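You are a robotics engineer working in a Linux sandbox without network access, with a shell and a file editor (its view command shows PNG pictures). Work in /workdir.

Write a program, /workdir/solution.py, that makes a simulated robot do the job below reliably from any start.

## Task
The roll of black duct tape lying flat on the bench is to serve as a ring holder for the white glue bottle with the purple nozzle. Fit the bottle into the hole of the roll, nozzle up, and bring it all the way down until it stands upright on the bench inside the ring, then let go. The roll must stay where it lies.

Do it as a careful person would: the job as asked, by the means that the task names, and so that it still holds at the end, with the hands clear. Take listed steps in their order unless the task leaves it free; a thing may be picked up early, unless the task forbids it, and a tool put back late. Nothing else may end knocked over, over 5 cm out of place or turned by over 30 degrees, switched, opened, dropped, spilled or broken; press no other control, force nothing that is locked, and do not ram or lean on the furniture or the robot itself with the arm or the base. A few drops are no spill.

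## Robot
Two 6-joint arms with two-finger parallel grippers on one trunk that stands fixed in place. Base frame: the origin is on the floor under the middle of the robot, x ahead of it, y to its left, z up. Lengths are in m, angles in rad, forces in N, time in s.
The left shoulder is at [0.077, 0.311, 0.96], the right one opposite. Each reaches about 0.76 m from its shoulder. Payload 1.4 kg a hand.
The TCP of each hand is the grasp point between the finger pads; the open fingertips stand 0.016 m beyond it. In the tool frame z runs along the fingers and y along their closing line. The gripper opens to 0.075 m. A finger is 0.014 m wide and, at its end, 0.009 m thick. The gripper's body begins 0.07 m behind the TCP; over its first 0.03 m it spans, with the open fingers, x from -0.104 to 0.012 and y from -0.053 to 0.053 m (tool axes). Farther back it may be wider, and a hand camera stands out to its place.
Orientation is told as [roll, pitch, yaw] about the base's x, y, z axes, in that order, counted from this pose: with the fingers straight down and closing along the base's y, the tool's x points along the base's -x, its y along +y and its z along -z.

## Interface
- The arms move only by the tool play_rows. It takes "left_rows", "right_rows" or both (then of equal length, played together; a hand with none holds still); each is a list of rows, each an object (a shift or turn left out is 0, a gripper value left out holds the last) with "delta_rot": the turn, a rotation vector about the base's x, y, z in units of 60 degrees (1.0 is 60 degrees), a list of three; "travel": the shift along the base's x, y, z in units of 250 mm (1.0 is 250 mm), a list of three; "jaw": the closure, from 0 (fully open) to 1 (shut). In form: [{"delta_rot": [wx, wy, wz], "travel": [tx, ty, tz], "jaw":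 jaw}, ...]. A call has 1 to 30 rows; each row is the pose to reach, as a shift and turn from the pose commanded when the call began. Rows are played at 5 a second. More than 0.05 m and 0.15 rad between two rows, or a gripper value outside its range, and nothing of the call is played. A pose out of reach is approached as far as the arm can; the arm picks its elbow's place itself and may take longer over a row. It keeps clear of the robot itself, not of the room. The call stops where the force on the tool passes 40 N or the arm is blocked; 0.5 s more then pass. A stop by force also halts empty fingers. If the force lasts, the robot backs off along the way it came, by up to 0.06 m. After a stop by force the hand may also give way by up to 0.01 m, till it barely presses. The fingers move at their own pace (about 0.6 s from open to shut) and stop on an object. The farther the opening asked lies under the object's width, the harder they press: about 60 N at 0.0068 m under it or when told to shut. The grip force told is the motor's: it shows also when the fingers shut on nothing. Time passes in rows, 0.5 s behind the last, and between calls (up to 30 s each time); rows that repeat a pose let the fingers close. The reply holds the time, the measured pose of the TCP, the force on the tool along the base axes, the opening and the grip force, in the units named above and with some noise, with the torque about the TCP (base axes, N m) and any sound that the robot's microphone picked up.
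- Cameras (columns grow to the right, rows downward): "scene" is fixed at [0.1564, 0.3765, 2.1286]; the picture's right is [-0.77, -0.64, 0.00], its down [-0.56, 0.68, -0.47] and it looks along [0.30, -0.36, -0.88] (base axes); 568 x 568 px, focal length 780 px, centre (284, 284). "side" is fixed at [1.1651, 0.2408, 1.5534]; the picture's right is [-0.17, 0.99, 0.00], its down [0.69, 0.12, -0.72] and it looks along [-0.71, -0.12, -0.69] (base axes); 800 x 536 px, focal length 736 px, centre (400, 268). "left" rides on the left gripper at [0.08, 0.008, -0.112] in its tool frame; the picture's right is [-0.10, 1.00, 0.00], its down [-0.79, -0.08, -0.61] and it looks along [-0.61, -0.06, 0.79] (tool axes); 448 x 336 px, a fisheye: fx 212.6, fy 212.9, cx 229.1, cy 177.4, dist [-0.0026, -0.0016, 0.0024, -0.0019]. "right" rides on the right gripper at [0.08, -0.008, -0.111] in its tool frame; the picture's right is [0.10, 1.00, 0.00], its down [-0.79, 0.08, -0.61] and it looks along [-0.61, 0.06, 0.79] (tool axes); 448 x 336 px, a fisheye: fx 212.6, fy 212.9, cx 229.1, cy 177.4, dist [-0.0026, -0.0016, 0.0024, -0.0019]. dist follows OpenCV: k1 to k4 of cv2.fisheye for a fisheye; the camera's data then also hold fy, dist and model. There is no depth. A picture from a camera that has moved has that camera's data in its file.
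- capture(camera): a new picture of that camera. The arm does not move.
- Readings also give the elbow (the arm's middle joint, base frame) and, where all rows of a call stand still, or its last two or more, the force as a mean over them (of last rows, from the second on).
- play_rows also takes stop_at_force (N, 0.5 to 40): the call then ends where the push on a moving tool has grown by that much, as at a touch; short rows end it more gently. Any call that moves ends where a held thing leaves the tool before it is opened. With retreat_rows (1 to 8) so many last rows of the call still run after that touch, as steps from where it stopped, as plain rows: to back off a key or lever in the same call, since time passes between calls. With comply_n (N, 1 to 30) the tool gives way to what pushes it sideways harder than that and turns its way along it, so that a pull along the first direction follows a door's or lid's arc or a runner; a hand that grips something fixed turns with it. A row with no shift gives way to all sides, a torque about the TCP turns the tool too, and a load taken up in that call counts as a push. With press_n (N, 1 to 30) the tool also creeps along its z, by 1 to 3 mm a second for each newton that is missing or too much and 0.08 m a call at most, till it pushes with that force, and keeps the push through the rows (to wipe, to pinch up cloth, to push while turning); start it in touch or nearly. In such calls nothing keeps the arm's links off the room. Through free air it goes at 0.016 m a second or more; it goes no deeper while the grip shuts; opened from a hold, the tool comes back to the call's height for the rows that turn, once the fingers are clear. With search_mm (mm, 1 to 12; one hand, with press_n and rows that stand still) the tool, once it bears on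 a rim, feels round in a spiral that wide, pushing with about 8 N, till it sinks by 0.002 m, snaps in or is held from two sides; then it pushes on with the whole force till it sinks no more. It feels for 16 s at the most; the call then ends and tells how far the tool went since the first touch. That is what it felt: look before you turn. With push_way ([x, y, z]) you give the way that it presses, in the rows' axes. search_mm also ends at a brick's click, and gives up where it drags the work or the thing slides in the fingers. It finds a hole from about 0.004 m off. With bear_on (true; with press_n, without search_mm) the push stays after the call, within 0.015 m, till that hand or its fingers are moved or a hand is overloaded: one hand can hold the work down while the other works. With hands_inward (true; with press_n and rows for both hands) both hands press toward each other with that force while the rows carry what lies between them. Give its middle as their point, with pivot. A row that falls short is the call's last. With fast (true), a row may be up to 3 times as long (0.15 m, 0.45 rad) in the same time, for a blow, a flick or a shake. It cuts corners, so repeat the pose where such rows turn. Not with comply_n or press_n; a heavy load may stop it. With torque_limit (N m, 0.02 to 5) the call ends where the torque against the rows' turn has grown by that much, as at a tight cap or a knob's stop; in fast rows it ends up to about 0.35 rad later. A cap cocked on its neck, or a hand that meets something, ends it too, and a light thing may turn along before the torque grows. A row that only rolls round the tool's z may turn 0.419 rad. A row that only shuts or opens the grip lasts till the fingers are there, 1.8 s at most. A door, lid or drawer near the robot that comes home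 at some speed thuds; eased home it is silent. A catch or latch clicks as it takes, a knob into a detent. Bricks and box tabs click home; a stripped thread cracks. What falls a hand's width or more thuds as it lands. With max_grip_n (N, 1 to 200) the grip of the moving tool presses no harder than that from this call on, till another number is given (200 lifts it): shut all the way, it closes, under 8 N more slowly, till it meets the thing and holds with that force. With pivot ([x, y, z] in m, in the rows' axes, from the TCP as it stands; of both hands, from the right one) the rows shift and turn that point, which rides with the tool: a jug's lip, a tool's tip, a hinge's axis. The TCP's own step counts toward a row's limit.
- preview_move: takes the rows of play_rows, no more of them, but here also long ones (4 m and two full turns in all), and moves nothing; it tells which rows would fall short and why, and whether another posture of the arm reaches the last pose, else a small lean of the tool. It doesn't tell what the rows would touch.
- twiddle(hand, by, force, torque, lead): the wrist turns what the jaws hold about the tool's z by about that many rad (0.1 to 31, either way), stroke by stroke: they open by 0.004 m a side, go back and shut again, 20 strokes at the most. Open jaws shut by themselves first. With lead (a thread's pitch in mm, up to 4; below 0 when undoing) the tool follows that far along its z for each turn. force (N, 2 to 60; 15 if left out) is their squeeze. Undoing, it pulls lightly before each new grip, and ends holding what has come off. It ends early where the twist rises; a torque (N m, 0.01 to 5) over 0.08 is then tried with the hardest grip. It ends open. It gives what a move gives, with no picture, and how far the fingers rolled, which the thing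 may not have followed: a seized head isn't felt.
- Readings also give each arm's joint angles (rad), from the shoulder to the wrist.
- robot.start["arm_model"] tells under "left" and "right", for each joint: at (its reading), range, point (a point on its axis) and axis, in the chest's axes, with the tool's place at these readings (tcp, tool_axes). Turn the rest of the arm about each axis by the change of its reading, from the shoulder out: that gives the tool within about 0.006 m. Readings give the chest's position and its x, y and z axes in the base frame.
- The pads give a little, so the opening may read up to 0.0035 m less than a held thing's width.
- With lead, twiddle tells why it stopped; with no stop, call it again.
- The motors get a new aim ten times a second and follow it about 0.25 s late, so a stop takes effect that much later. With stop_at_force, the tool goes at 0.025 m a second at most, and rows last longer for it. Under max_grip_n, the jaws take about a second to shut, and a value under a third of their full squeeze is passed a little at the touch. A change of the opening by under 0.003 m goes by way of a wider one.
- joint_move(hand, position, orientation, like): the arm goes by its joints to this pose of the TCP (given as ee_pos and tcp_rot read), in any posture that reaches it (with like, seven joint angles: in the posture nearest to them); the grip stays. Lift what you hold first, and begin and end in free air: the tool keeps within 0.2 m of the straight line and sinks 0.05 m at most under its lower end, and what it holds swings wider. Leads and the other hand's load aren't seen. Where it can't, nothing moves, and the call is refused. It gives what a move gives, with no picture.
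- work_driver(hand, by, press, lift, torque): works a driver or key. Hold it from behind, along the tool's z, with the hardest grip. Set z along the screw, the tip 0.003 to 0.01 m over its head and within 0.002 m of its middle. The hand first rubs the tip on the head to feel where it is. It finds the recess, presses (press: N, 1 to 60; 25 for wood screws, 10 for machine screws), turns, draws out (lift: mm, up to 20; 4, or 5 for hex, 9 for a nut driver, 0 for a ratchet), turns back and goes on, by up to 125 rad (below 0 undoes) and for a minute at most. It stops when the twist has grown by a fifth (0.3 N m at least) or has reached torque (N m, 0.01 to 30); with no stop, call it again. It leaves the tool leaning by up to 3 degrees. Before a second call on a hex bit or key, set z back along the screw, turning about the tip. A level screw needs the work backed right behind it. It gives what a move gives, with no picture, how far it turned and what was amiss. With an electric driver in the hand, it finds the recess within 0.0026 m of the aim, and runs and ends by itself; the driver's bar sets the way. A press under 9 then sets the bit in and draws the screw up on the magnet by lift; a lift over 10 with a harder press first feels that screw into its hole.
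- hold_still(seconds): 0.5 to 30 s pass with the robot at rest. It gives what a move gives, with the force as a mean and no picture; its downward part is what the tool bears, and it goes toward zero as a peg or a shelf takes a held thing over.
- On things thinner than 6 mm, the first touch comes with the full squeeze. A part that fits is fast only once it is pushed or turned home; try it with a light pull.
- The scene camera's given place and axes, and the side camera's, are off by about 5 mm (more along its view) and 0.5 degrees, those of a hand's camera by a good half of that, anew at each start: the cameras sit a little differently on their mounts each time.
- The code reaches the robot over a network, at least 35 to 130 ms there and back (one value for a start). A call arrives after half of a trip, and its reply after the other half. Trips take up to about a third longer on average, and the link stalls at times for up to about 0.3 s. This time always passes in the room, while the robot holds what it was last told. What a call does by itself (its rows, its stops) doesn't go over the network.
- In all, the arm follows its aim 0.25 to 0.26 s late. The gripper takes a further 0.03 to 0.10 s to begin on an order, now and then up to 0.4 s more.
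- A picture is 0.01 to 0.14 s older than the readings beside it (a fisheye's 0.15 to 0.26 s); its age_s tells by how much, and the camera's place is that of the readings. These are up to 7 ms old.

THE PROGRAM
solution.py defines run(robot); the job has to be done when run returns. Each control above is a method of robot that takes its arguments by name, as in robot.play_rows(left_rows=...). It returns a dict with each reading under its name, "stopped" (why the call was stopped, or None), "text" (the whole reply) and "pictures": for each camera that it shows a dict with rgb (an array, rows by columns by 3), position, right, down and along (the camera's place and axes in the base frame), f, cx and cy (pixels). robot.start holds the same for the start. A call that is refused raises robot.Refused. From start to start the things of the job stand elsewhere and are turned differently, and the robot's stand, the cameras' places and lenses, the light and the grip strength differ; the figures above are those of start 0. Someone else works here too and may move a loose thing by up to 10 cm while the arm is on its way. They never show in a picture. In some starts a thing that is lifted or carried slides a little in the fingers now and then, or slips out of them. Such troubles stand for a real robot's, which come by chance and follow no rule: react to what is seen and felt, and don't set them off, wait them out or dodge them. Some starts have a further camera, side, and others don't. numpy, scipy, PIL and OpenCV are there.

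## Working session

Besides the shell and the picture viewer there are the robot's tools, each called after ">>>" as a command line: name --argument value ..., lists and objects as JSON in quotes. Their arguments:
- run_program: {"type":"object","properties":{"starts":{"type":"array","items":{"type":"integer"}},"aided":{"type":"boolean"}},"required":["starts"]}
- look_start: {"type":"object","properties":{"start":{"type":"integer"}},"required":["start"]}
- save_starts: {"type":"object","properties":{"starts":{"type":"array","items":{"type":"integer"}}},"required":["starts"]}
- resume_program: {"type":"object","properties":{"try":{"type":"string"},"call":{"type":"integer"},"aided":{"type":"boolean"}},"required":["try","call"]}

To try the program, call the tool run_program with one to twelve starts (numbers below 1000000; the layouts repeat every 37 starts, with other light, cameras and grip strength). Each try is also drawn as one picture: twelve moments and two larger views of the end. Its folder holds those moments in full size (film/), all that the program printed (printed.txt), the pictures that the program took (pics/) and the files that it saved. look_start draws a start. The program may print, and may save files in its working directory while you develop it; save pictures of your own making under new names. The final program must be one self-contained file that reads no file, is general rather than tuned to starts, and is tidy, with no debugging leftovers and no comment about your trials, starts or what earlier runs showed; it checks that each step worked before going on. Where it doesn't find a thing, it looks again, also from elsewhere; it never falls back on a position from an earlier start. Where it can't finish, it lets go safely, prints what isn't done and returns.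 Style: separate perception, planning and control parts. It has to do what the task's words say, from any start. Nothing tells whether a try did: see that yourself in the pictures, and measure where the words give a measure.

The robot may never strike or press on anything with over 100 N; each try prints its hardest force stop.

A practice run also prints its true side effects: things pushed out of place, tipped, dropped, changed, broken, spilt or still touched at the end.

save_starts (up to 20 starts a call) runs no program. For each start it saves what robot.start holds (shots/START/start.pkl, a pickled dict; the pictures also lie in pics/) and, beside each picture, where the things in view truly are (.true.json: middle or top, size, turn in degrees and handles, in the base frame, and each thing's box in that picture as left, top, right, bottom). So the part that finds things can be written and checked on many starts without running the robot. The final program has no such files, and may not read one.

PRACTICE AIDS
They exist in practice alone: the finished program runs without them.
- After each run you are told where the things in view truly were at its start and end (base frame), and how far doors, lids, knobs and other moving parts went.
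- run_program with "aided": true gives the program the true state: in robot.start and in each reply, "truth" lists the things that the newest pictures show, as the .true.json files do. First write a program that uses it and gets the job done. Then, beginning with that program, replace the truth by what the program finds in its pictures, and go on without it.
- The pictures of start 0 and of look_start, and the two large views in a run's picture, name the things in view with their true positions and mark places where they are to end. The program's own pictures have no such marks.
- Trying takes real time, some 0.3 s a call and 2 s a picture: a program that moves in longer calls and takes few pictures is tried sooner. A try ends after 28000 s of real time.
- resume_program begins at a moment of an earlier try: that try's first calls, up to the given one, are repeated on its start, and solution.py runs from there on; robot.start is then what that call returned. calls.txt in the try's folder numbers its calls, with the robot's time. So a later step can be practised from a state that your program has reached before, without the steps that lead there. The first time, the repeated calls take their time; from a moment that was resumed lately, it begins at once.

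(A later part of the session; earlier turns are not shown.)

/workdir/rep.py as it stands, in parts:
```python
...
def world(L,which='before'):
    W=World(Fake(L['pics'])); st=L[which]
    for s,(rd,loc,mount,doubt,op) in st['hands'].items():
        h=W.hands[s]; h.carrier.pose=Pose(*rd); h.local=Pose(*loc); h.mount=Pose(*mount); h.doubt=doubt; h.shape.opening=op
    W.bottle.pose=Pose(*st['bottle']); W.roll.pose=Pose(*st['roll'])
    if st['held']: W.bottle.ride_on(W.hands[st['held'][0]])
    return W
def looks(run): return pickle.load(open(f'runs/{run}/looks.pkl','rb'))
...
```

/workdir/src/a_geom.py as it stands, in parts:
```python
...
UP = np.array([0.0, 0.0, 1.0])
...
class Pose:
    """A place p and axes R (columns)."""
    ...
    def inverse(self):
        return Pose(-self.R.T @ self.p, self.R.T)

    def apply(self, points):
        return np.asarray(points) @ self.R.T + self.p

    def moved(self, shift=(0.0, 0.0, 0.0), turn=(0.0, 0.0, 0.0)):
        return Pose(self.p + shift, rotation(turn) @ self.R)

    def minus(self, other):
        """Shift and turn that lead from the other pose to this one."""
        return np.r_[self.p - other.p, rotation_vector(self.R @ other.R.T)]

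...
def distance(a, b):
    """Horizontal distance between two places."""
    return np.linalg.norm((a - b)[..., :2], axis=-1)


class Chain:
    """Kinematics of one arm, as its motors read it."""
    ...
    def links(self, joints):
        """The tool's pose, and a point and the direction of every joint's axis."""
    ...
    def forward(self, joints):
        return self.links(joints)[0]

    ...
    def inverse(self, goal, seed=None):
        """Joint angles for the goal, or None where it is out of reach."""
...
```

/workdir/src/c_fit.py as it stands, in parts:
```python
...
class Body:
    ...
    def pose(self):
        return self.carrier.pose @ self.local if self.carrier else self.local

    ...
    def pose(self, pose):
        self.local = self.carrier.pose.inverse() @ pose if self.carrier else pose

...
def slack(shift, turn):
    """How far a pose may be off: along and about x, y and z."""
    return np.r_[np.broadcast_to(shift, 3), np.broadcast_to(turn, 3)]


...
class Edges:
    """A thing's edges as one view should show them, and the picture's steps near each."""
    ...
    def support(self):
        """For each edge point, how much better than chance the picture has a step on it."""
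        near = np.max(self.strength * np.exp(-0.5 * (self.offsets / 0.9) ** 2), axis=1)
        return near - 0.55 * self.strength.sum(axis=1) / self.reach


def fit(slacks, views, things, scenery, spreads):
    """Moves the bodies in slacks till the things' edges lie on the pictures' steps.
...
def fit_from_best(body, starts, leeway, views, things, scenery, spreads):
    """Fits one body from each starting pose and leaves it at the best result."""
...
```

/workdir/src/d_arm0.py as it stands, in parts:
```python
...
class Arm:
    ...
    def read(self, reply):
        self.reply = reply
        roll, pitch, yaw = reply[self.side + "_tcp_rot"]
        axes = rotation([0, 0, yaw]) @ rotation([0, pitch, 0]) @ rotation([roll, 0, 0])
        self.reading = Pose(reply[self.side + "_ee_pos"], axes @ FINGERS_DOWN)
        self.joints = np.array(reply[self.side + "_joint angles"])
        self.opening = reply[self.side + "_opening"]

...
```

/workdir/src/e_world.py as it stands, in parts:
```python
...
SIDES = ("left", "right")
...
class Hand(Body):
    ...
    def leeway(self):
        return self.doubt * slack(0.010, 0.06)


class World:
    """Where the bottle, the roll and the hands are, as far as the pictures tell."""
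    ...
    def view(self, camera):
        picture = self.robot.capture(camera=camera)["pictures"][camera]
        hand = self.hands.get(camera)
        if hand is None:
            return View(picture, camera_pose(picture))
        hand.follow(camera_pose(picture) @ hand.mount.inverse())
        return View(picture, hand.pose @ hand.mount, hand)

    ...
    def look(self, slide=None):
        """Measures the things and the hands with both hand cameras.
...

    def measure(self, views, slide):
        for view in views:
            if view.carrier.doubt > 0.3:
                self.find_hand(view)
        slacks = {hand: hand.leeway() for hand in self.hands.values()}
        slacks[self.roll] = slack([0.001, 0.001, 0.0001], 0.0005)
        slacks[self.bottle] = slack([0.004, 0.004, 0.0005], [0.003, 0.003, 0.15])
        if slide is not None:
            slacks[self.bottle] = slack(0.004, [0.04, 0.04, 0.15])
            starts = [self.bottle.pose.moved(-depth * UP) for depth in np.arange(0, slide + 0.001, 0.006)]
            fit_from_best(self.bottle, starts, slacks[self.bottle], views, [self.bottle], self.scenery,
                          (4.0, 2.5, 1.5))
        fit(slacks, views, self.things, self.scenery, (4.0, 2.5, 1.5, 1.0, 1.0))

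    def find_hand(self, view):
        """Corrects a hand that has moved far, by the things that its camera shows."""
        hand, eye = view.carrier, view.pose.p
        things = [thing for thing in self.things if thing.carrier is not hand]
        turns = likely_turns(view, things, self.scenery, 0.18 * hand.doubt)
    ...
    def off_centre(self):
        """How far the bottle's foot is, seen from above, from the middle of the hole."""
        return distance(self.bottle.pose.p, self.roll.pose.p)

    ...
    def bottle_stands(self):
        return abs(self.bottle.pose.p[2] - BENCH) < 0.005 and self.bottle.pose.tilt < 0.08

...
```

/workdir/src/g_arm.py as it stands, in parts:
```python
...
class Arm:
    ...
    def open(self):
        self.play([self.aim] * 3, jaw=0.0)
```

```bash
cd /workdir && cat > an5.py <<'E'
import sys,pickle,glob,numpy as np
np.set_printoptions(suppress=True,linewidth=200,precision=3)
exec(open('src/a_geom.py').read())
K=np.array([80.0, 80.0, 1.0, 80.0, 11.5, 11.5, 11.5]);I=[0,1,3,4,5,6]
rows=[]
for run in sorted(glob.glob('runs/01[02]_*')):
    P,S=pickle.load(open(f'{run}/plays.pkl','rb')); L=pickle.load(open(f'{run}/looks.pkl','rb'))
    C={s:Chain(S,s) for s in('left','right')}; known={'left':True,'right':True}
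    for p in P:
        k=known[p['side']]
        known[p['side']]=p.get('known',k and not p['stopped'])
        if not p['load'] or not k or (p['stopped'] and 'blocked' not in p['stopped']): continue
        c=C[p['side']]; a=p['aims'][-1]
        l=[x for x in L if x['t']<p['t']-0.3][-1]; loc=Pose(*l['after']['hands'][p['side']][1])
        j=p['j']
        if p['stopped']:
            tool,pts,ax=c.links(a); j=a-3.05*np.cross(ax,tool.p-pts)[:,2]/K
            if '010' in run: j=j-p['turning']*np.array([0.003, 0.017, 0.0, 0.011, 0.008, 0.004, 0.004])
        r=c.forward(j).minus(c.forward(a)); t=(c.forward(j)@loc).minus(c.forward(a)); n=np.linalg.norm
        rows.append((bool(p['stopped']),run[5:],p['t'],p['side'][0],n(r[:3]),n(r[3:]),n(t[:3]),n(t[3:]),(j-a)[I],n(p['F'])))
for key,name in((4,'read pos'),(5,'read rot'),(6,'true pos'),(7,'true rot')):
    rows.sort(key=lambda r:-r[key])
    print(name,' '.join(('*' if r[0] else '')+f"{1000*r[key]:.0f}" for r in rows[:70]))
for r in rows[:32]: print(r[0],r[1],r[2],r[3],np.round(1000*np.array(r[4:8])),np.round(1000*r[8]))
E
python an5.py
```

```text
read pos *56 55 55 54 54 53 53 53 52 51 50 50 49 49 49 48 48 48 48 48 47 47 46 46 46 45 45 45 45 44 44 *44 44 *44 44 44 *44 *43 43 43 43 43 43 43 43 43 42 42 42 42 42 41 41 41 41 41 41 41 41 41 41 *41 41 40 40 40 40 *40 40 40
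read rot 128 127 *126 124 119 118 118 117 116 115 115 114 114 113 113 113 113 112 111 111 111 *111 110 *110 110 *110 110 *110 109 109 109 108 108 108 108 107 107 107 106 105 105 105 105 *105 *105 104 104 104 104 103 103 103 103 103 102 102 102 102 102 102 102 102 102 102 102 102 101 101 101 100
true pos 84 *83 83 80 78 77 *76 76 *75 *75 75 *75 75 73 73 73 *72 72 71 71 70 69 69 69 69 68 68 *68 68 68 67 67 67 66 66 65 65 65 65 65 65 64 64 64 64 64 63 63 63 63 62 62 62 61 61 60 60 59 59 59 59 58 58 58 57 57 56 55 54 52
true rot *224 *219 217 214 210 208 207 207 207 205 *204 *204 204 *202 *202 202 201 201 201 200 199 199 199 199 198 *198 198 197 197 197 196 196 196 196 195 194 193 193 192 191 190 187 186 186 184 184 183 183 182 178 175 174 174 174 173 173 173 171 171 170 170 169 168 165 164 163 162 148 148 147
True 012_start0 474.5 r [ 43. 110.  75. 224.] [ 0. 27. 19. 65.  0. -0.]
True 010_start0 114.8 r [ 56. 126.  83. 219.] [ 0. 43. 29. 54. -0.  4.]
False 010_start13 126.9 r [ 49. 119.  75. 217.] [ 4. 41. 13. 64.  9.  5.]
False 010_start13 128.2 r [ 47. 117.  73. 214.] [ 4. 42.  7. 67.  5.  3.]
False 010_start13 129.6 r [ 46. 114.  71. 210.] [ 3. 44.  4. 66.  4.  7.]
False 012_start0 299.6 r [ 48. 116.  83. 208.] [-2. 30. 24. 62. -0.  0.]
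False 010_start13 122.0 r [ 54. 118.  78. 207.] [ 1. 44. 27. 47.  2. -4.]
False 010_start13 115.6 r [ 55. 118.  75. 207.] [ 0. 48. 21. 49.  3. -5.]
False 010_start13 131.0 r [ 46. 111.  72. 207.] [ 2. 45.  9. 57.  4. 10.]
False 012_start0 298.1 r [ 49. 114.  84. 205.] [-1. 37. 15. 62.  2.  1.]
True 012_start0 344.1 r [ 44. 111.  76. 204.] [ 0. 27. 19. 65.  0. -1.]
True 012_start0 428.3 r [ 44. 110.  75. 204.] [ 0. 27. 19. 65.  0. -1.]
False 010_start13 132.4 r [ 44. 107.  69. 204.] [ 4. 43.  5. 59.  7.  3.]
True 012_start0 387.1 r [ 44. 110.  75. 202.] [ 0. 27. 19. 65.  0. -1.]
True 012_start0 232.0 r [ 40. 105.  72. 202.] [ 0. 25. 18. 61. -0. -1.]
False 012_start0 130.6 r [ 35.  95.  66. 202.] [-3. 21. 13. 61. -5. -2.]
False 012_start0 227.3 r [ 38.  94.  69. 201.] [-2. 26. 19. 49. -1. -1.]
False 010_start13 124.4 r [ 53. 111.  77. 201.] [ 3. 42. 33. 35.  4. -6.]
False 012_start0 518.7 r [ 36.  96.  68. 201.] [-3. 21. 13. 62. -3.  2.]
False 012_start0 295.5 r [ 47. 111.  80. 200.] [-2. 31. 19. 61.  0.  1.]
False 012_start0 222.7 r [ 34.  94.  65. 199.] [-3. 22. 11. 61. -2. -2.]
False 010_start13 123.2 r [ 52. 110.  76. 199.] [ 1. 43. 30. 36.  1. -8.]
False 012_start0 515.7 r [ 41.  98.  70. 199.] [ 0. 31. 15. 52. -2.  0.]
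False 012_start0 224.1 r [ 35.  93.  65. 199.] [-2. 20. 17. 57. -3.  0.]
False 012_start0 533.2 r [ 37.  99.  65. 198.] [ 2. 25. 12. 62.  2.  3.]
True 012_start0 82.5 r [ 41. 105.  68. 198.] [ 0. 26. 18. 61.  0. -0.]
False 010_start13 136.7 r [ 44. 115.  69. 198.] [ 1. 42.  3. 70. -6.  4.]
False 012_start0 471.6 r [ 41. 100.  71. 197.] [ 1. 30. 14. 56.  3. -1.]
False 012_start0 128.9 r [ 33.  91.  64. 197.] [-2. 18. 14. 58.  1. -2.]
False 010_start13 118.3 r [ 48. 108.  73. 197.] [ -6.  44.  13.  51. -15.  -5.]
False 010_start13 135.7 r [ 44. 113.  68. 196.] [ 1. 44. -1. 69. -2.  4.]
False 012_start13 89.9 r [ 39. 101.  63. 196.] [ 1. 22. 25. 53.  5.  1.]
```

```bash
cd /workdir && python pl.py 012_start13 85 120  | cut -c1-200; grep look runs/012_start13/trace.txt | tail -7 | cut -c1-170; python pl.py 012_start9 218 245 | cut -c1-200;  grep look runs/012_start9/trace.txt | tail -7 | cut -c1-170
```

```text
  85.6 3.3 r n7 L3 op41 [720 -56 974] j-aim [ 1 22 31 45  2 -1] ---+-+ dz-40 pk55/116 sp38 b 715 -54 955 0 r 703 -151 
  89.9 4.3 r n12 L3 op41 [ 708 -153  965] j-aim [ 1 22 25 53  5  1] 0++-00 dz-38 pk39/101 sp77 b 705 -149 946 1 r 703 -151 
  93.0 3.1 r n5 L3 op41 [ 705 -155  947] j-aim [ 0 16 18 57  1  1] 0++-+- dz-32 pk33/91 sp92 b 703 -151 928 3 r 703 -151 
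  95.8 2.8 r n6 L3 op41 [ 705 -154  920] j-aim [ 0 22 17 57  1  2] 0++-00 dz-35 pk36/96 sp96 b 703 -150 900 3 r 705 -150 
  98.3 2.5 r n4 L3 op41 [ 709 -154  916] j-aim [ 0 18 19 52 -1  0] 0+---+ dz-33 pk34/94 sp93 b 707 -149 896 3 r 708 -149 
 100.2 1.9 r n6 L0 op41 [ 706 -153  905] j-aim [ 2 -3  7 17  1  0] 0++-00 dz-5 pk8/22 sp95 b 704 -150 888 2 r 708 -149 
 103.0 2.8 r n3 L0 op75 [ 706 -154  906] j-aim [ 1 -3  8 15  0  0] 000000 dz-5 pk6/20 sp95 b 707 -149 887 0 r 708 -149 
 106.0 3.0 r n12 L0 op75 [ 598 -180  932] j-aim [2 2 6 0 5 3] --+--- dz-3 pk10/25 sp200 b 707 -149 887 0 r 708 -149 
 110.6 4.6 l n13 L0 op75 [ 305  363 1029] j-aim [-1  9 -3  4  3  2] -+-+-- dz-2 pk2/12 sp168 b 707 -149 887 0 r 708 -149 
 113.8 3.2 r n13 L0 op75 [ 313 -355 1053] j-aim [ 2  6  1 -6 -1  3] -+-+-- dz-1 pk2/10 sp159 b 707 -149 887 0 r 708 -149 
  82.3 look13 0.59/73 0.65/56 0.37/247 0.62/89 off [14.2 95.  11.2] err [ 2.  -0.3 -0.3] yaw -1 tilt 0.9/1  l:d0.10 0.1mm 0.0 r:d0.22 1.2mm 0.8
  85.6 look14 0.59/65 0.69/73 0.37/250 0.27/102 off [11.7 97.1 67.6] err [-0.8  0.4  0.1] yaw -1 tilt 0.4/0  l:d0.10 0.1mm 0.1 r:d0.27 2.5mm 0.7
  89.9 look15 0.51/90 0.66/65 0.38/255 0.48/181 off [-1.3  2.9 57.1] err [ 0.7  0.1 -1.5] yaw 1 tilt 2.6/1  l:d0.10 0.1mm 0.1 r:d0.39 2.5mm 1.8
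  93.0 look16 0.45/77 0.67/66 0.35/218 0.56/98 off [ 1.2  0.3 39.9] err [ 0.7  0.2 -0.6] yaw -1 tilt 0.4/3  l:d0.10 0.0mm 0.1 r:d0.19 1.9mm 0.3
  95.8 look17 0.33/48 0.60/61 0.41/147 0.45/109 off [-2.7 -0.8 11.7] err [-1.1 -0.5 -0.8] yaw -1 tilt 0.4/3  l:d0.10 0.4mm 0.2 r:d0.18 1.8mm 0.5
 100.2 look18 0.06/32 0.58/67 0.37/163 0.55/142 off [-14.   -3.6  -3.5] err [-5.  -1.8 -4.2] yaw 0 tilt 3.3/2  l:d0.10 0.1mm 0.1 r:d0.32 4.7mm 0.6
 106.0 look19 0.50/83 0.62/63 0.39/146 0.69/126 off [-1.8 -1.1  0.9] err [-0.7  0.2  1.4] yaw -1 tilt 0.9/0  l:d0.10 0.4mm 0.2 r:d0.44 2.5mm 1.0
 222.0 4.1 r n11 L3 op41 [ 691 -107  938] j-aim [ 0  7 31 62 -1  6] 0++-00 dz-32 pk34/100 sp65 b 678 -108 952 0 r 683 -109 
 225.2 3.2 r n4 L3 op41 [ 695 -109  937] j-aim [-1 14 15 69 -1  6] 0++-00 dz-31 pk33/99 sp65 b 682 -109 951 0 r 683 -109 
 228.1 2.9 r n6 L3 op41 [ 693 -109  907] j-aim [-2 11 37 49 -5  4] +++-+- dz-34 pk37/97 sp73 b 680 -110 921 1 r 683 -109 
 230.9 2.8 r n5 L3 op41 [ 694 -108  886] j-aim [-1 12 34 57 -1  2] ++--+- dz-35 pk38/107 sp75 b 680 -111 900 1 r 683 -109 
 233.8 2.9 r n4 L3 op41 [ 696 -108  886] j-aim [-2  3 28 55  1  2] 0+--0+ dz-26 pk29/90 sp76 b 683 -110 900 2 r 683 -109 
 235.6 1.8 r n6 L0 op41 [ 689 -110  872] j-aim [-2 -9 32  4 -5  1] 0++-00 dz-9 pk12/27 sp81 b 677 -112 888 0 r 680 -111 
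 238.6 3.0 r n3 L0 op75 [ 691 -110  876] j-aim [ -1  -9  31 -11  -2   2] 000000 dz-6 pk8/12 sp81 b 677 -112 887 0 r 680 -111 
 241.6 3.0 r n12 L0 op75 [ 583 -146  905] j-aim [ -4 -11  16   0  -3   2] --+--- dz-1 pk8/23 sp187 b 677 -112 887 0 r 680 -111 
 217.9 look25 0.58/70 0.63/82 0.40/255 0.36/132 off [-4.3 93.8 64. ] err [ 1.4  0.6 -0.5] yaw -2 tilt 0.5/1  l:d0.10 0.5mm 0.1 r:d0.29 1.2mm 0.6
 222.0 look26 0.44/102 0.61/80 0.42/255 0.63/164 off [-6.2  0.6 64.3] err [ 0.3 -0.7 -0.2] yaw -1 tilt 1.0/0  l:d0.10 0.2mm 0.1 r:d0.38 3.3mm 0.8
 225.2 look27 0.45/97 0.61/79 0.41/254 0.63/165 off [-1.4 -0.7 63.1] err [-0.1 -1.2 -0.4] yaw -1 tilt 0.4/0  l:d0.10 0.1mm 0.1 r:d0.13 0.1mm 0.1
 228.1 look28 0.38/74 0.58/73 0.46/195 0.62/106 off [-3.4 -1.9 32.6] err [-0.  -1.3 -0.9] yaw -2 tilt 0.3/1  l:d0.10 0.2mm 0.2 r:d0.19 0.6mm 0.1
 230.9 look29 0.28/55 0.58/75 0.42/159 0.58/125 off [-3.9 -2.9 11.2] err [-0.2 -0.3 -1.3] yaw -2 tilt 0.6/1  l:d0.10 0.2mm 0.1 r:d0.16 0.5mm 0.3
 235.6 look30 0.25/50 0.58/72 0.41/130 0.62/138 off [-5.5 -2.4 -1.1] err [-0.6 -1.  -1.6] yaw -2 tilt 1.3/0  l:d0.10 0.5mm 0.3 r:d0.34 3.6mm 0.5
 241.6 look31 0.45/85 0.59/72 0.42/143 0.69/125 off [-3.8 -1.4  0.5] err [-0.9 -0.8  1. ] yaw -2 tilt 0.3/0  l:d0.10 0.1mm 0.1 r:d0.47 4.8mm 0.8
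```

```bash
cd /workdir && python pl.py 012_start9 150 222 | grep " r n" | cut -c1-200; grep -n joint runs/012_start9/calls.txt
```

```text
 152.5 2.5 r n9 L0 op75 [577 -56 943] j-aim [ -7  -5  15  -2 -11  -3] +++-++ dz-3 pk10/12 sp146 b 683 -12 887 0 r 683 -109 
 157.6 5.1 r n10 L0 op75 [628 -42 878] j-aim [  1 -12  22  -4   1   7] ++--+- dz-1 pk8/15 sp111 b 683 -12 887 0 r 683 -109 
 161.4 3.8 r n9 L0 op75 [698  -8 875] j-aim [ -1 -18  24   1   1   5] ++-+0- dz1 pk11/16 sp36 b 683 -12 887 0 r 683 -109 
 165.3 3.9 r n4 L0 op41 [698  -8 874] j-aim [ -1 -18  24   1  -2   6] 000000 dz1 pk4/10 sp36 b 684 -13 888 0 r 683 -109 
 167.8 2.5 r n7 L3 op29 [703  -7 919] j-aim [ -2 -20  40   1  -2   2] 0--+00 dz-5 pk21/39 sp36 b 682 -13 888 0 r 683 -109 
 172.6 4.8 r n3 L0 op29 [703  -7 918] j-aim [ -1  -5  18 -27   0   1] 0+0-00 dz1 pk10/21 sp38 b 682 -13 888 0 r 683 -109 
 174.2 1.6 r n3 L0 op75 [703  -8 917] j-aim [ -1  -6  22 -25   1   0] 000000 dz-1 pk1/9 sp39 b 682 -13 887 0 r 683 -109 
 177.2 3.0 r n12 L0 op75 [599 -55 946] j-aim [-2 -9 13  3 -3  2] +-+-+0 dz-1 pk9/24 sp142 b 682 -13 887 0 r 683 -109 
 184.2 3.9 r n16 L0 op75 [ 302 -364 1023] j-aim [-11   5   5   9  -1  -5] -+-+-- dz-3 pk5/18 sp176 b 682 -13 887 0 r 683 -109 
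 194.9 3.5 r n14 L0 op75 [580 -65 942] j-aim [ 0 -4  5 11  0  1] ++--++ dz-2 pk7/16 sp147 b 682 -13 887 0 r 683 -109 
 199.8 4.9 r n9 L0 op75 [627 -46 877] j-aim [ -4 -15  23   3  -3   9] ++--+- dz-1 pk9/22 sp113 b 682 -13 887 0 r 683 -109 
 203.8 4.0 r n9 L0 op75 [696 -12 874] j-aim [ -3 -23  41 -15  -5   8] ++-++- dz0 pk10/20 sp39 b 682 -13 887 0 r 683 -109 
 206.3 2.5 r n3 L0 op75 [695 -10 873] j-aim [ -3 -18  36 -11  -3   9] ++-+-- dz-1 pk9/20 sp39 b 682 -13 887 0 r 683 -109 
 208.7 2.4 r n4 L0 op41 [695  -9 874] j-aim [ -2 -17  34 -15  -2   4] 000000 dz-1 pk4/5 sp39 b 682 -14 888 0 r 683 -109 
 210.5 1.8 r n6 L3 op41 [693 -11 888] j-aim [-1  9 41 46  2  3] 0--+00 dz-34 pk51/114 sp40 b 680 -15 901 0 r 683 -109 
 213.2 2.7 r n4 L3 op41 [689 -16 876] j-aim [-2 19 59 32 -3  7] +0+-++ dz-47 pk50/110 sp46 b 676 -20 888 1 r 683 -109 
 214.6 1.4 r n4 L3 op41 [689 -17 876] j-aim [-4 18 55 40 -6  0] ++-+++ dz-45 pk48/113 sp46 b 676 -21 888 1 r 683 -109 
 217.9 3.3 r n8 L3 op41 [690 -13 939] j-aim [-1 14 45 48 -4  3] +--++0 dz-40 pk56/125 sp31 b 678 -16 952 1 r 683 -109 
 222.0 4.1 r n11 L3 op41 [ 691 -107  938] j-aim [ 0  7 31 62 -1  6] 0++-00 dz-32 pk34/100 sp65 b 678 -108 952 0 r 683 -109 
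38:38 77.0 s joint_move
```

```bash
cd /workdir && cat rep.py dbg.py | head -90; python - <<'E'
import pickle
L=pickle.load(open('runs/012_start13/looks.pkl','rb')); print(L[15]['truth'], L[15]['args'])
E
```

```text
from dbg import *
import sys,time
G=load_src('a_geom','b_shapes','c_fit','d_find','e_world'); globals().update(G)
S0=pickle.load(open('shots/0/start.pkl','rb'))
class Fake:
    start=S0
    def __init__(s,pics): s.pics=pics
    def capture(s,camera): return {'pictures':{camera:s.pics[camera]}}
def world(L,which='before'):
    W=World(Fake(L['pics'])); st=L[which]
    for s,(rd,loc,mount,doubt,op) in st['hands'].items():
        h=W.hands[s]; h.carrier.pose=Pose(*rd); h.local=Pose(*loc); h.mount=Pose(*mount); h.doubt=doubt; h.shape.opening=op
    W.bottle.pose=Pose(*st['bottle']); W.roll.pose=Pose(*st['roll'])
    if st['held']: W.bottle.ride_on(W.hands[st['held'][0]])
    return W
def looks(run): return pickle.load(open(f'runs/{run}/looks.pkl','rb'))
def overlay(W,label='',size=(400,380),crop=True):
    out=[]
    for s in SIDES:
        v=W.view(s); out.append(draw(v,[Edges(v,t,W.scenery) for t in W.things],3,size,pad=15 if crop else 500,label=label+s[0]))
    return out
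if __name__=='__main__':
    ims=[]
    for a in sys.argv[1:]:
        run,idx=a.split(':'); L=looks(run)
        for i in idx.split(','): ims+=overlay(world(L[int(i)],'after'),f'{run[9:]}.{i}')
    montage(ims,4,'v/a.png')
import pickle, numpy as np, cv2, glob, json
np.set_printoptions(precision=4,suppress=True,linewidth=200)
def load_src(*names):
    g={}
    exec(compile(''.join(open('src/'+n+'.py').read() for n in names),'srcall','exec'),g); return g
def thing(r,name):
    for t in r['truth']:
        if t['name']==name: return t
COL=[(0,255,0),(255,255,0),(255,0,0),(0,255,255)]
def draw(view,edges,sc=3,size=None,pad=15,label=''):
    im=cv2.resize(view.rgb,None,fx=sc,fy=sc,interpolation=cv2.INTER_CUBIC)
    P=[]
    for e in edges:
        for p,k in zip(e.pixels,e.kinds):
            cv2.circle(im,tuple(np.round((p+0.5)*sc-0.5).astype(int)),1 if sc>2 else 0,COL[k],-1); P.append(p)
    if size and P:
        P=np.array(P); lo=np.maximum((P.min(0)-pad)*sc,0).astype(int); hi=((P.max(0)+pad)*sc).astype(int)
        im=im[lo[1]:hi[1],lo[0]:hi[0]]
    if size:
        f=min(size[0]/im.shape[1],size[1]/im.shape[0]); im=cv2.resize(im,None,fx=f,fy=f,interpolation=cv2.INTER_AREA)[:size[1],:size[0]]
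    if view.fisheye: im=im[::-1,::-1]
    im=np.ascontiguousarray(im)
    if size: im=np.pad(im,((0,size[1]-im.shape[0]),(0,size[0]-im.shape[1]),(0,0)))
    cv2.putText(im,label,(3,14),0,0.45,(255,128,0),1)
    return im
def montage(ims,n,out):
    ims=list(ims)
    H=max(i.shape[0] for i in ims);W=max(i.shape[1] for i in ims)
    ims=[np.pad(i,((0,H-i.shape[0]),(0,W-i.shape[1]),(0,0))) for i in ims]
    while len(ims)%n: ims.append(ims[0]*0)
    cv2.imwrite(out,np.vstack([np.hstack(ims[k:k+n]) for k in range(0,len(ims),n)])[...,::-1])
({'name': 'glue bottle', 'centre': [0.705, -0.149, 0.946], 'size': [0.066, 0.042, 0.175], 'yaw': -167.0, 'tilt': 1, 'foot_top_z': [0.858, 1.034]}, {'name': 'duct tape roll', 'centre': [0.703, -0.151, 0.825], 'size': [0.097, 0.097, 0.05], 'yaw': -52.0, 'tilt': 0, 'foot_top_z': [0.8, 0.85]}) ((0.018,), {})
```

```bash
cd /workdir && export OMP_NUM_THREADS=1 && python rep.py 012_start13:15,17,18
```

```text
(no output)
```

View /workdir/v/a.png

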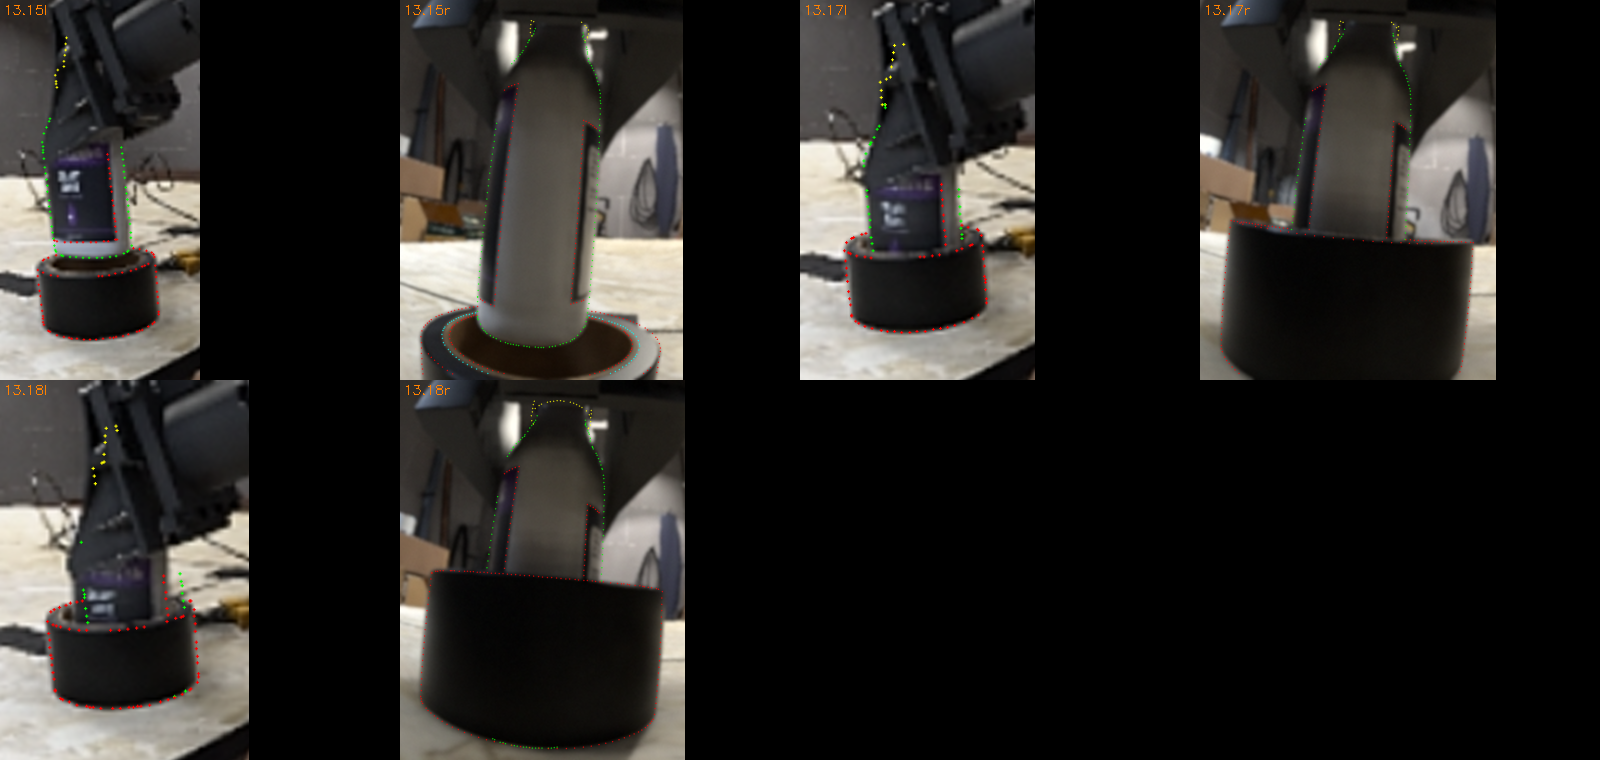

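```bash
cd /workdir && cat > seq.py <<'E'
# sequential offline replay of logged looks with the current estimator
import os; os.environ['OMP_NUM_THREADS']=os.environ['OPENBLAS_NUM_THREADS']='1'
import sys,glob,rep
from rep import *
from multiprocessing import Pool
cv2.setNumThreads(1)
def one(a):
    run,patch=a
    if patch: exec(patch,G)
    Ls=looks(run); out=[]; prev=None
    for i,L in enumerate(Ls):
        W=world(L)
        if prev:
            Wp,Lp=prev; A=world(Lp,'after')
            held=W.bottle.carrier
            for s in SIDES: W.hands[s].local=Wp.hands[s].local
            if np.linalg.norm(A.roll.pose.p-W.roll.pose.p)<1e-6:
                W.roll.pose=Wp.roll.pose
                if held and A.bottle.carrier: W.bottle.local=Wp.bottle.local
                else: W.bottle.pose=Pose(*L['before']['bottle'])@(A.bottle.pose.inverse()@Wp.bottle.pose)
        ok=True
        try: W.look(*L['args'][0],**L['args'][1])
        except Setback as e: ok=False
        prev=(W,L); b,r=L['truth']
        if not(b and r): continue
        c=W.bottle.pose.apply(0.0875*UP)-W.roll.pose.apply(0.025*UP); e=1000*(c-(np.array(b['centre'])-r['centre']))
        views=[W.view(s) for s in SIDES]; ag=[]
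        for v in views:
            for t in W.things:
                s=Edges(v,t,W.scenery).support(); ag.append((s.sum()/(len(s)+10),len(s)))
        out.append(dict(run=run,i=i,ok=ok,held=L['before']['held'],op=[L['before']['hands'][s][4] for s in SIDES],d=1000*distance(np.array(b['centre']),np.array(r['centre'])),z=1000*b['centre'][2]-887,e=e,dt=np.degrees(W.bottle.pose.tilt)-b['tilt'],tilt=b['tilt'],ag=ag,off=1000*W.off_centre(),stands=W.bottle_stands()))
    return out
def report(R,verbose=True):
    for name,f in (('free',lambda r:not r['held']),('held far',lambda r:r['held'] and r['d']>20),('over',lambda r:r['held'] and r['d']<=20 and r['z']>50),('inside',lambda r:r['held'] and r['d']<=20 and r['z']<=50),('final',lambda r:not r['held'] and r['d']<20)):
        S=[r for r in R if f(r)]; O=[r for r in S if r['ok']]; E=np.array([r['e'] for r in O]); T=np.array([r['dt'] for r in O])
        print(f"{name:9s} n{len(S)} fail{len(S)-len(O)} xy rms {np.sqrt(np.mean(E[:,0]**2+E[:,1]**2)):.2f} max {np.hypot(E[:,0],E[:,1]).max():.1f} z rms {np.sqrt(np.mean(E[:,2]**2)):.2f} max {np.abs(E[:,2]).max():.1f} tilt rms {np.sqrt(np.mean(T**2)):.2f} max {np.abs(T).max():.1f}")
    if verbose:
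        for r in R:
            if not r['ok'] or np.abs(r['e'][2])>3.5 or abs(r['dt'])>2.2 or (r['d']<20 and np.hypot(*r['e'][:2])>2.8):
                print('  ',r['run'],r['i'],r['ok'],r['held'],np.round(r['op'],3),f"d{r['d']:.0f} z{r['z']:.0f}",np.round(r['e'],1),f"dt{r['dt']:.1f}/{r['tilt']}",' '.join(f'{a:.2f}/{n}' for a,n in r['ag']))
def go(runs,patch='',verbose=True):
    with Pool(2) as p: R=sum(p.map(one,[(r,patch) for r in runs],1),[])
    report(R,verbose); return R
def runs_of(*pats): return [os.path.basename(r) for p in pats for r in sorted(glob.glob('runs/'+p))]
if __name__=='__main__':
    pickle.dump(go(runs_of(*sys.argv[1:])),open('v/seq.pkl','wb'))
E
time python seq.py '012_*' '009_start[3469]' '009_start2[12]' '009_start1[47]'
```

```text
free      n169 fail0 xy rms 3.15 max 9.0 z rms 0.63 max 1.8 tilt rms 0.24 max 1.6
held far  n126 fail0 xy rms 4.19 max 15.6 z rms 1.43 max 8.4 tilt rms 0.64 max 1.9
over      n41 fail0 xy rms 1.64 max 4.6 z rms 6.34 max 40.3 tilt rms 0.95 max 2.9
inside    n49 fail0 xy rms 1.60 max 5.3 z rms 1.04 max 4.2 tilt rms 0.89 max 2.6
final     n15 fail0 xy rms 1.04 max 2.2 z rms 0.83 max 1.4 tilt rms 0.71 max 1.6
   012_start13 16 True ['right'] [0.075 0.041] d0 z41 [ 0.7  0.1 -0.6] dt-2.6/3 0.45/77 0.66/66 0.35/218 0.56/98
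   012_start13 17 True ['right'] [0.075 0.041] d2 z13 [-1.3 -0.5 -0.7] dt-2.6/3 0.33/50 0.59/61 0.42/146 0.46/108
   012_start13 18 True ['right'] [0.075 0.041] d4 z1 [-5.  -1.8 -4.2] dt1.5/2 0.07/35 0.58/67 0.37/162 0.55/141
   012_start22 3 True ['left'] [0.051 0.075] d283 z13 [ 5.6 13.7 -4.8] dt1.4/0 0.54/226 0.60/76 0.45/44 0.51/198
   012_start22 4 True ['left'] [0.051 0.075] d217 z14 [ 7.  13.9 -8.4] dt-1.3/2 0.48/225 0.51/93 0.39/62 0.51/199
   009_start9 47 True ['right'] [0.075 0.043] d78 z8 [-1.3  1.3  3.9] dt0.1/1 0.45/153 0.38/44 0.38/274 0.64/149
   009_start9 53 True ['right'] [0.075 0.043] d6 z1 [-3.9 -0.6 -1.5] dt1.1/1 0.27/74 0.54/91 0.31/167 0.63/137
   009_start21 10 True ['left'] [0.042 0.075] d6 z71 [ -3.5  -3.1 -40.3] dt2.9/1 0.48/191 0.06/109 0.18/131 0.64/153
   009_start21 11 True ['left'] [0.042 0.075] d2 z44 [ 2.8 -3.2  0.5] dt-0.9/2 0.45/220 0.09/144 0.33/157 0.63/158
   009_start22 8 True ['left'] [0.043 0.075] d220 z13 [ 6.3 11.3 -5.3] dt-0.8/1 0.41/253 0.59/92 0.46/78 0.50/210
   009_start14 6 True ['right'] [0.075 0.05 ] d2 z68 [ 2.1 -2.5 -1.1] dt0.8/1 0.30/66 0.68/66 0.57/238 0.49/134
   009_start14 7 True ['right'] [0.075 0.05 ] d0 z71 [ 1.8 -2.5 -1.3] dt-1.3/2 0.28/66 0.68/69 0.56/239 0.49/134
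real	4m20.218s
user	7m57.195s
sys	0m5.711s
```

```bash
cd /workdir && cat > tune1.py <<'E'
from seq import *
T='''
def measure(self, views, slide):
    for view in views:
        if view.carrier.doubt > 0.3:
            self.find_hand(view)
    slacks = {hand: hand.leeway() for hand in self.hands.values()}
    slacks[self.roll] = slack([0.001, 0.001, 0.0001], 0.0005)
    slacks[self.bottle] = slack([0.004, 0.004, 0.0005], [0.003, 0.003, 0.15])
    if slide is not None:
        firm = self.bottle.carrier and slide < 0.05
        first = slacks[self.bottle] = slack(0.004, [0.04, 0.04, 0.15])
        if firm:
            first, slacks[self.bottle] = %s, %s
        starts = [self.bottle.pose.moved(-depth * UP) for depth in np.arange(0, slide + 0.001, 0.006)]
        fit_from_best(self.bottle, starts, first, views, [self.bottle], self.scenery, (4.0, 2.5, 1.5))
    fit(slacks, views, self.things, self.scenery, (4.0, 2.5, 1.5, 1.0, 1.0))
World.measure = measure
'''
runs=runs_of('012_*','009_start[69]','009_start14')
for a,b in (('slack([0.0003,0.0003,0.004],[0.002,0.002,0.1])','slack([0.001,0.001,0.002],[0.01,0.01,0.1])'),('slack([0.0003,0.0003,0.004],[0.002,0.002,0.1])','slack([0.0005,0.0005,0.002],[0.004,0.004,0.05])')):
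    print(a,b); go(runs,T%(a,b))
print('base'); report([r for r in pickle.load(open('v/seq.pkl','rb')) if r['run'] in runs],False)
E
time python tune1.py
```

```text
slack([0.0003,0.0003,0.004],[0.002,0.002,0.1]) slack([0.001,0.001,0.002],[0.01,0.01,0.1])
free      n134 fail0 xy rms 3.07 max 9.0 z rms 0.63 max 2.0 tilt rms 0.39 max 1.9
held far  n98 fail0 xy rms 4.10 max 16.0 z rms 1.45 max 8.6 tilt rms 0.76 max 2.3
over      n28 fail0 xy rms 1.69 max 3.4 z rms 0.69 max 1.5 tilt rms 0.84 max 1.7
inside    n36 fail0 xy rms 1.33 max 3.3 z rms 0.81 max 1.7 tilt rms 0.78 max 2.0
final     n11 fail0 xy rms 1.05 max 2.1 z rms 0.85 max 1.5 tilt rms 0.78 max 1.7
   012_start22 3 True ['left'] [0.051 0.075] d283 z13 [ 5.6 13.8 -4.8] dt1.4/0 0.54/227 0.60/76 0.45/44 0.51/198
   012_start22 4 True ['left'] [0.051 0.075] d217 z14 [ 6.8 14.4 -8.6] dt-1.1/2 0.50/224 0.51/93 0.38/63 0.50/200
   012_start6 11 True ['left'] [0.046 0.075] d98 z9 [2.5 2.2 1.1] dt2.3/0 0.40/270 0.57/106 0.33/83 0.48/213
   009_start9 47 True ['right'] [0.075 0.043] d78 z8 [-1.6  1.1  3.9] dt-0.0/1 0.44/151 0.39/45 0.38/277 0.64/149
   009_start9 50 True ['right'] [0.075 0.043] d3 z76 [-2.6  1.2  0.9] dt0.2/1 0.48/138 0.48/126 0.38/275 0.58/96
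   009_start9 53 True ['right'] [0.075 0.043] d6 z1 [-3.3  0.5 -1.1] dt0.4/1 0.30/71 0.57/88 0.30/169 0.63/137
   009_start14 6 True ['right'] [0.075 0.05 ] d2 z68 [ 2.  -2.7 -1.2] dt0.8/1 0.31/69 0.67/65 0.57/236 0.50/134
   009_start14 7 True ['right'] [0.075 0.05 ] d0 z71 [ 1.7 -2.7 -1.3] dt-1.2/2 0.27/67 0.68/69 0.57/238 0.49/131
slack([0.0003,0.0003,0.004],[0.002,0.002,0.1]) slack([0.0005,0.0005,0.002],[0.004,0.004,0.05])
free      n134 fail0 xy rms 3.10 max 9.0 z rms 0.63 max 2.1 tilt rms 0.38 max 1.9
held far  n98 fail0 xy rms 4.15 max 16.0 z rms 1.47 max 8.6 tilt rms 0.88 max 3.0
over      n28 fail0 xy rms 1.76 max 3.5 z rms 0.80 max 2.0 tilt rms 0.81 max 1.5
inside    n36 fail0 xy rms 1.40 max 4.0 z rms 0.78 max 1.7 tilt rms 0.70 max 1.6
final     n11 fail0 xy rms 1.13 max 2.6 z rms 0.90 max 1.6 tilt rms 0.73 max 1.4
   012_start13 7 True ['left'] [0.028 0.075] d99 z1 [3.4 7.7 0.8] dt2.7/2 0.49/210 0.48/56 0.30/113 0.41/208
   012_start22 3 True ['left'] [0.051 0.075] d283 z13 [ 5.7 13.9 -4.7] dt1.4/0 0.54/228 0.60/76 0.46/45 0.51/197
   012_start22 4 True ['left'] [0.051 0.075] d217 z14 [ 6.7 14.6 -8.6] dt-0.9/2 0.49/226 0.52/92 0.36/63 0.51/200
   012_start6 11 True ['left'] [0.046 0.075] d98 z9 [2.1 2.7 1.6] dt3.0/0 0.44/275 0.58/99 0.29/84 0.47/212
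   012_start6 12 True ['left'] [0.046 0.075] d94 z11 [3.2 2.7 0.9] dt2.2/1 0.45/272 0.44/110 0.25/84 0.48/212
   009_start6 3 True ['left'] [0.05  0.075] d138 z12 [ 4.9  3.  -3.4] dt2.6/0 0.37/282 0.62/105 0.36/90 0.53/214
   009_start9 47 True ['right'] [0.075 0.043] d78 z8 [-1.6  1.2  4. ] dt-0.1/1 0.44/152 0.38/44 0.36/274 0.64/150
   009_start9 50 True ['right'] [0.075 0.043] d3 z76 [-3.2  1.3  1.6] dt0.5/1 0.48/133 0.48/128 0.39/281 0.56/99
   009_start9 51 True ['right'] [0.075 0.043] d4 z47 [-3.3 -0.5 -1.2] dt0.4/0 0.48/128 0.50/90 0.33/261 0.65/234
   009_start9 53 True ['right'] [0.075 0.043] d6 z1 [-3.9 -0.2 -1.6] dt0.3/1 0.29/72 0.56/89 0.29/168 0.63/138
   009_start14 6 True ['right'] [0.075 0.05 ] d2 z68 [ 1.9 -2.8 -1.2] dt0.8/1 0.32/69 0.67/63 0.57/236 0.49/134
   009_start14 7 True ['right'] [0.075 0.05 ] d0 z71 [ 1.5 -2.8 -1.3] dt-1.0/2 0.27/67 0.68/69 0.57/236 0.50/130
base
free      n134 fail0 xy rms 2.99 max 9.0 z rms 0.63 max 1.8 tilt rms 0.24 max 1.6
held far  n98 fail0 xy rms 3.95 max 15.6 z rms 1.41 max 8.4 tilt rms 0.66 max 1.9
over      n28 fail0 xy rms 1.69 max 3.3 z rms 0.64 max 1.5 tilt rms 0.89 max 1.9
inside    n36 fail0 xy rms 1.64 max 5.3 z rms 1.18 max 4.2 tilt rms 0.98 max 2.6
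final     n11 fail0 xy rms 1.12 max 2.2 z rms 0.82 max 1.4 tilt rms 0.76 max 1.6
real	6m28.912s
user	11m56.988s
sys	0m8.960s
```

```bash
cd /workdir && python - <<'E'
import pickle,numpy as np
R=pickle.load(open('v/seq.pkl','rb'))
ro=sorted((round(a,2),n,r['run'][4:],r['i']) for r in R for a,n in (r['ag'][1],r['ag'][3]) if n>=40); print('roll',ro[:14])
wb=sorted((round(a,2),n,r['run'][4:],r['i']) for r in R if r['held'] for a,n in [r['ag'][0 if r['held'][0]=='left' else 2]]); print('worker bottle',wb[:10])
ob=sorted((round(a,2),n,r['run'][4:],r['i']) for r in R for a,n in ([r['ag'][2 if r['held'][0]=='left' else 0]] if r['held'] else [r['ag'][0],r['ag'][2]]) if n>=40); print('other bottle',ob[:14])
E
```

```text
roll [(np.float64(0.06), 109, 'start21', 10), (np.float64(0.09), 144, 'start21', 11), (np.float64(0.23), 42, 'start17', 21), (np.float64(0.26), 91, 'start6', 14), (np.float64(0.27), 103, 'start13', 14), (np.float64(0.27), 150, 'start6', 11), (np.float64(0.29), 99, 'start6', 10), (np.float64(0.3), 104, 'start6', 25), (np.float64(0.3), 142, 'start6', 12), (np.float64(0.32), 84, 'start0', 55), (np.float64(0.34), 179, 'start0', 0), (np.float64(0.36), 103, 'start6', 9), (np.float64(0.36), 131, 'start9', 25), (np.float64(0.38), 44, 'start9', 47)]
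worker bottle [(np.float64(0.31), 167, 'start9', 53), (np.float64(0.31), 179, 'start9', 3), (np.float64(0.31), 194, 'start9', 52), (np.float64(0.33), 263, 'start9', 51), (np.float64(0.35), 167, 'start9', 8), (np.float64(0.35), 218, 'start13', 16), (np.float64(0.36), 149, 'start3', 11), (np.float64(0.37), 152, 'start3', 9), (np.float64(0.37), 162, 'start13', 18), (np.float64(0.37), 248, 'start13', 13)]
other bottle [(np.float64(0.18), 131, 'start21', 10), (np.float64(0.25), 50, 'start9', 30), (np.float64(0.26), 72, 'start4', 16), (np.float64(0.27), 57, 'start14', 9), (np.float64(0.27), 67, 'start22', 11), (np.float64(0.27), 74, 'start9', 53), (np.float64(0.28), 66, 'start14', 7), (np.float64(0.28), 72, 'start14', 3), (np.float64(0.28), 72, 'start6', 18), (np.float64(0.28), 72, 'start9', 15), (np.float64(0.28), 78, 'start14', 12), (np.float64(0.28), 78, 'start4', 15), (np.float64(0.29), 57, 'start9', 29), (np.float64(0.3), 66, 'start14', 6)]
```

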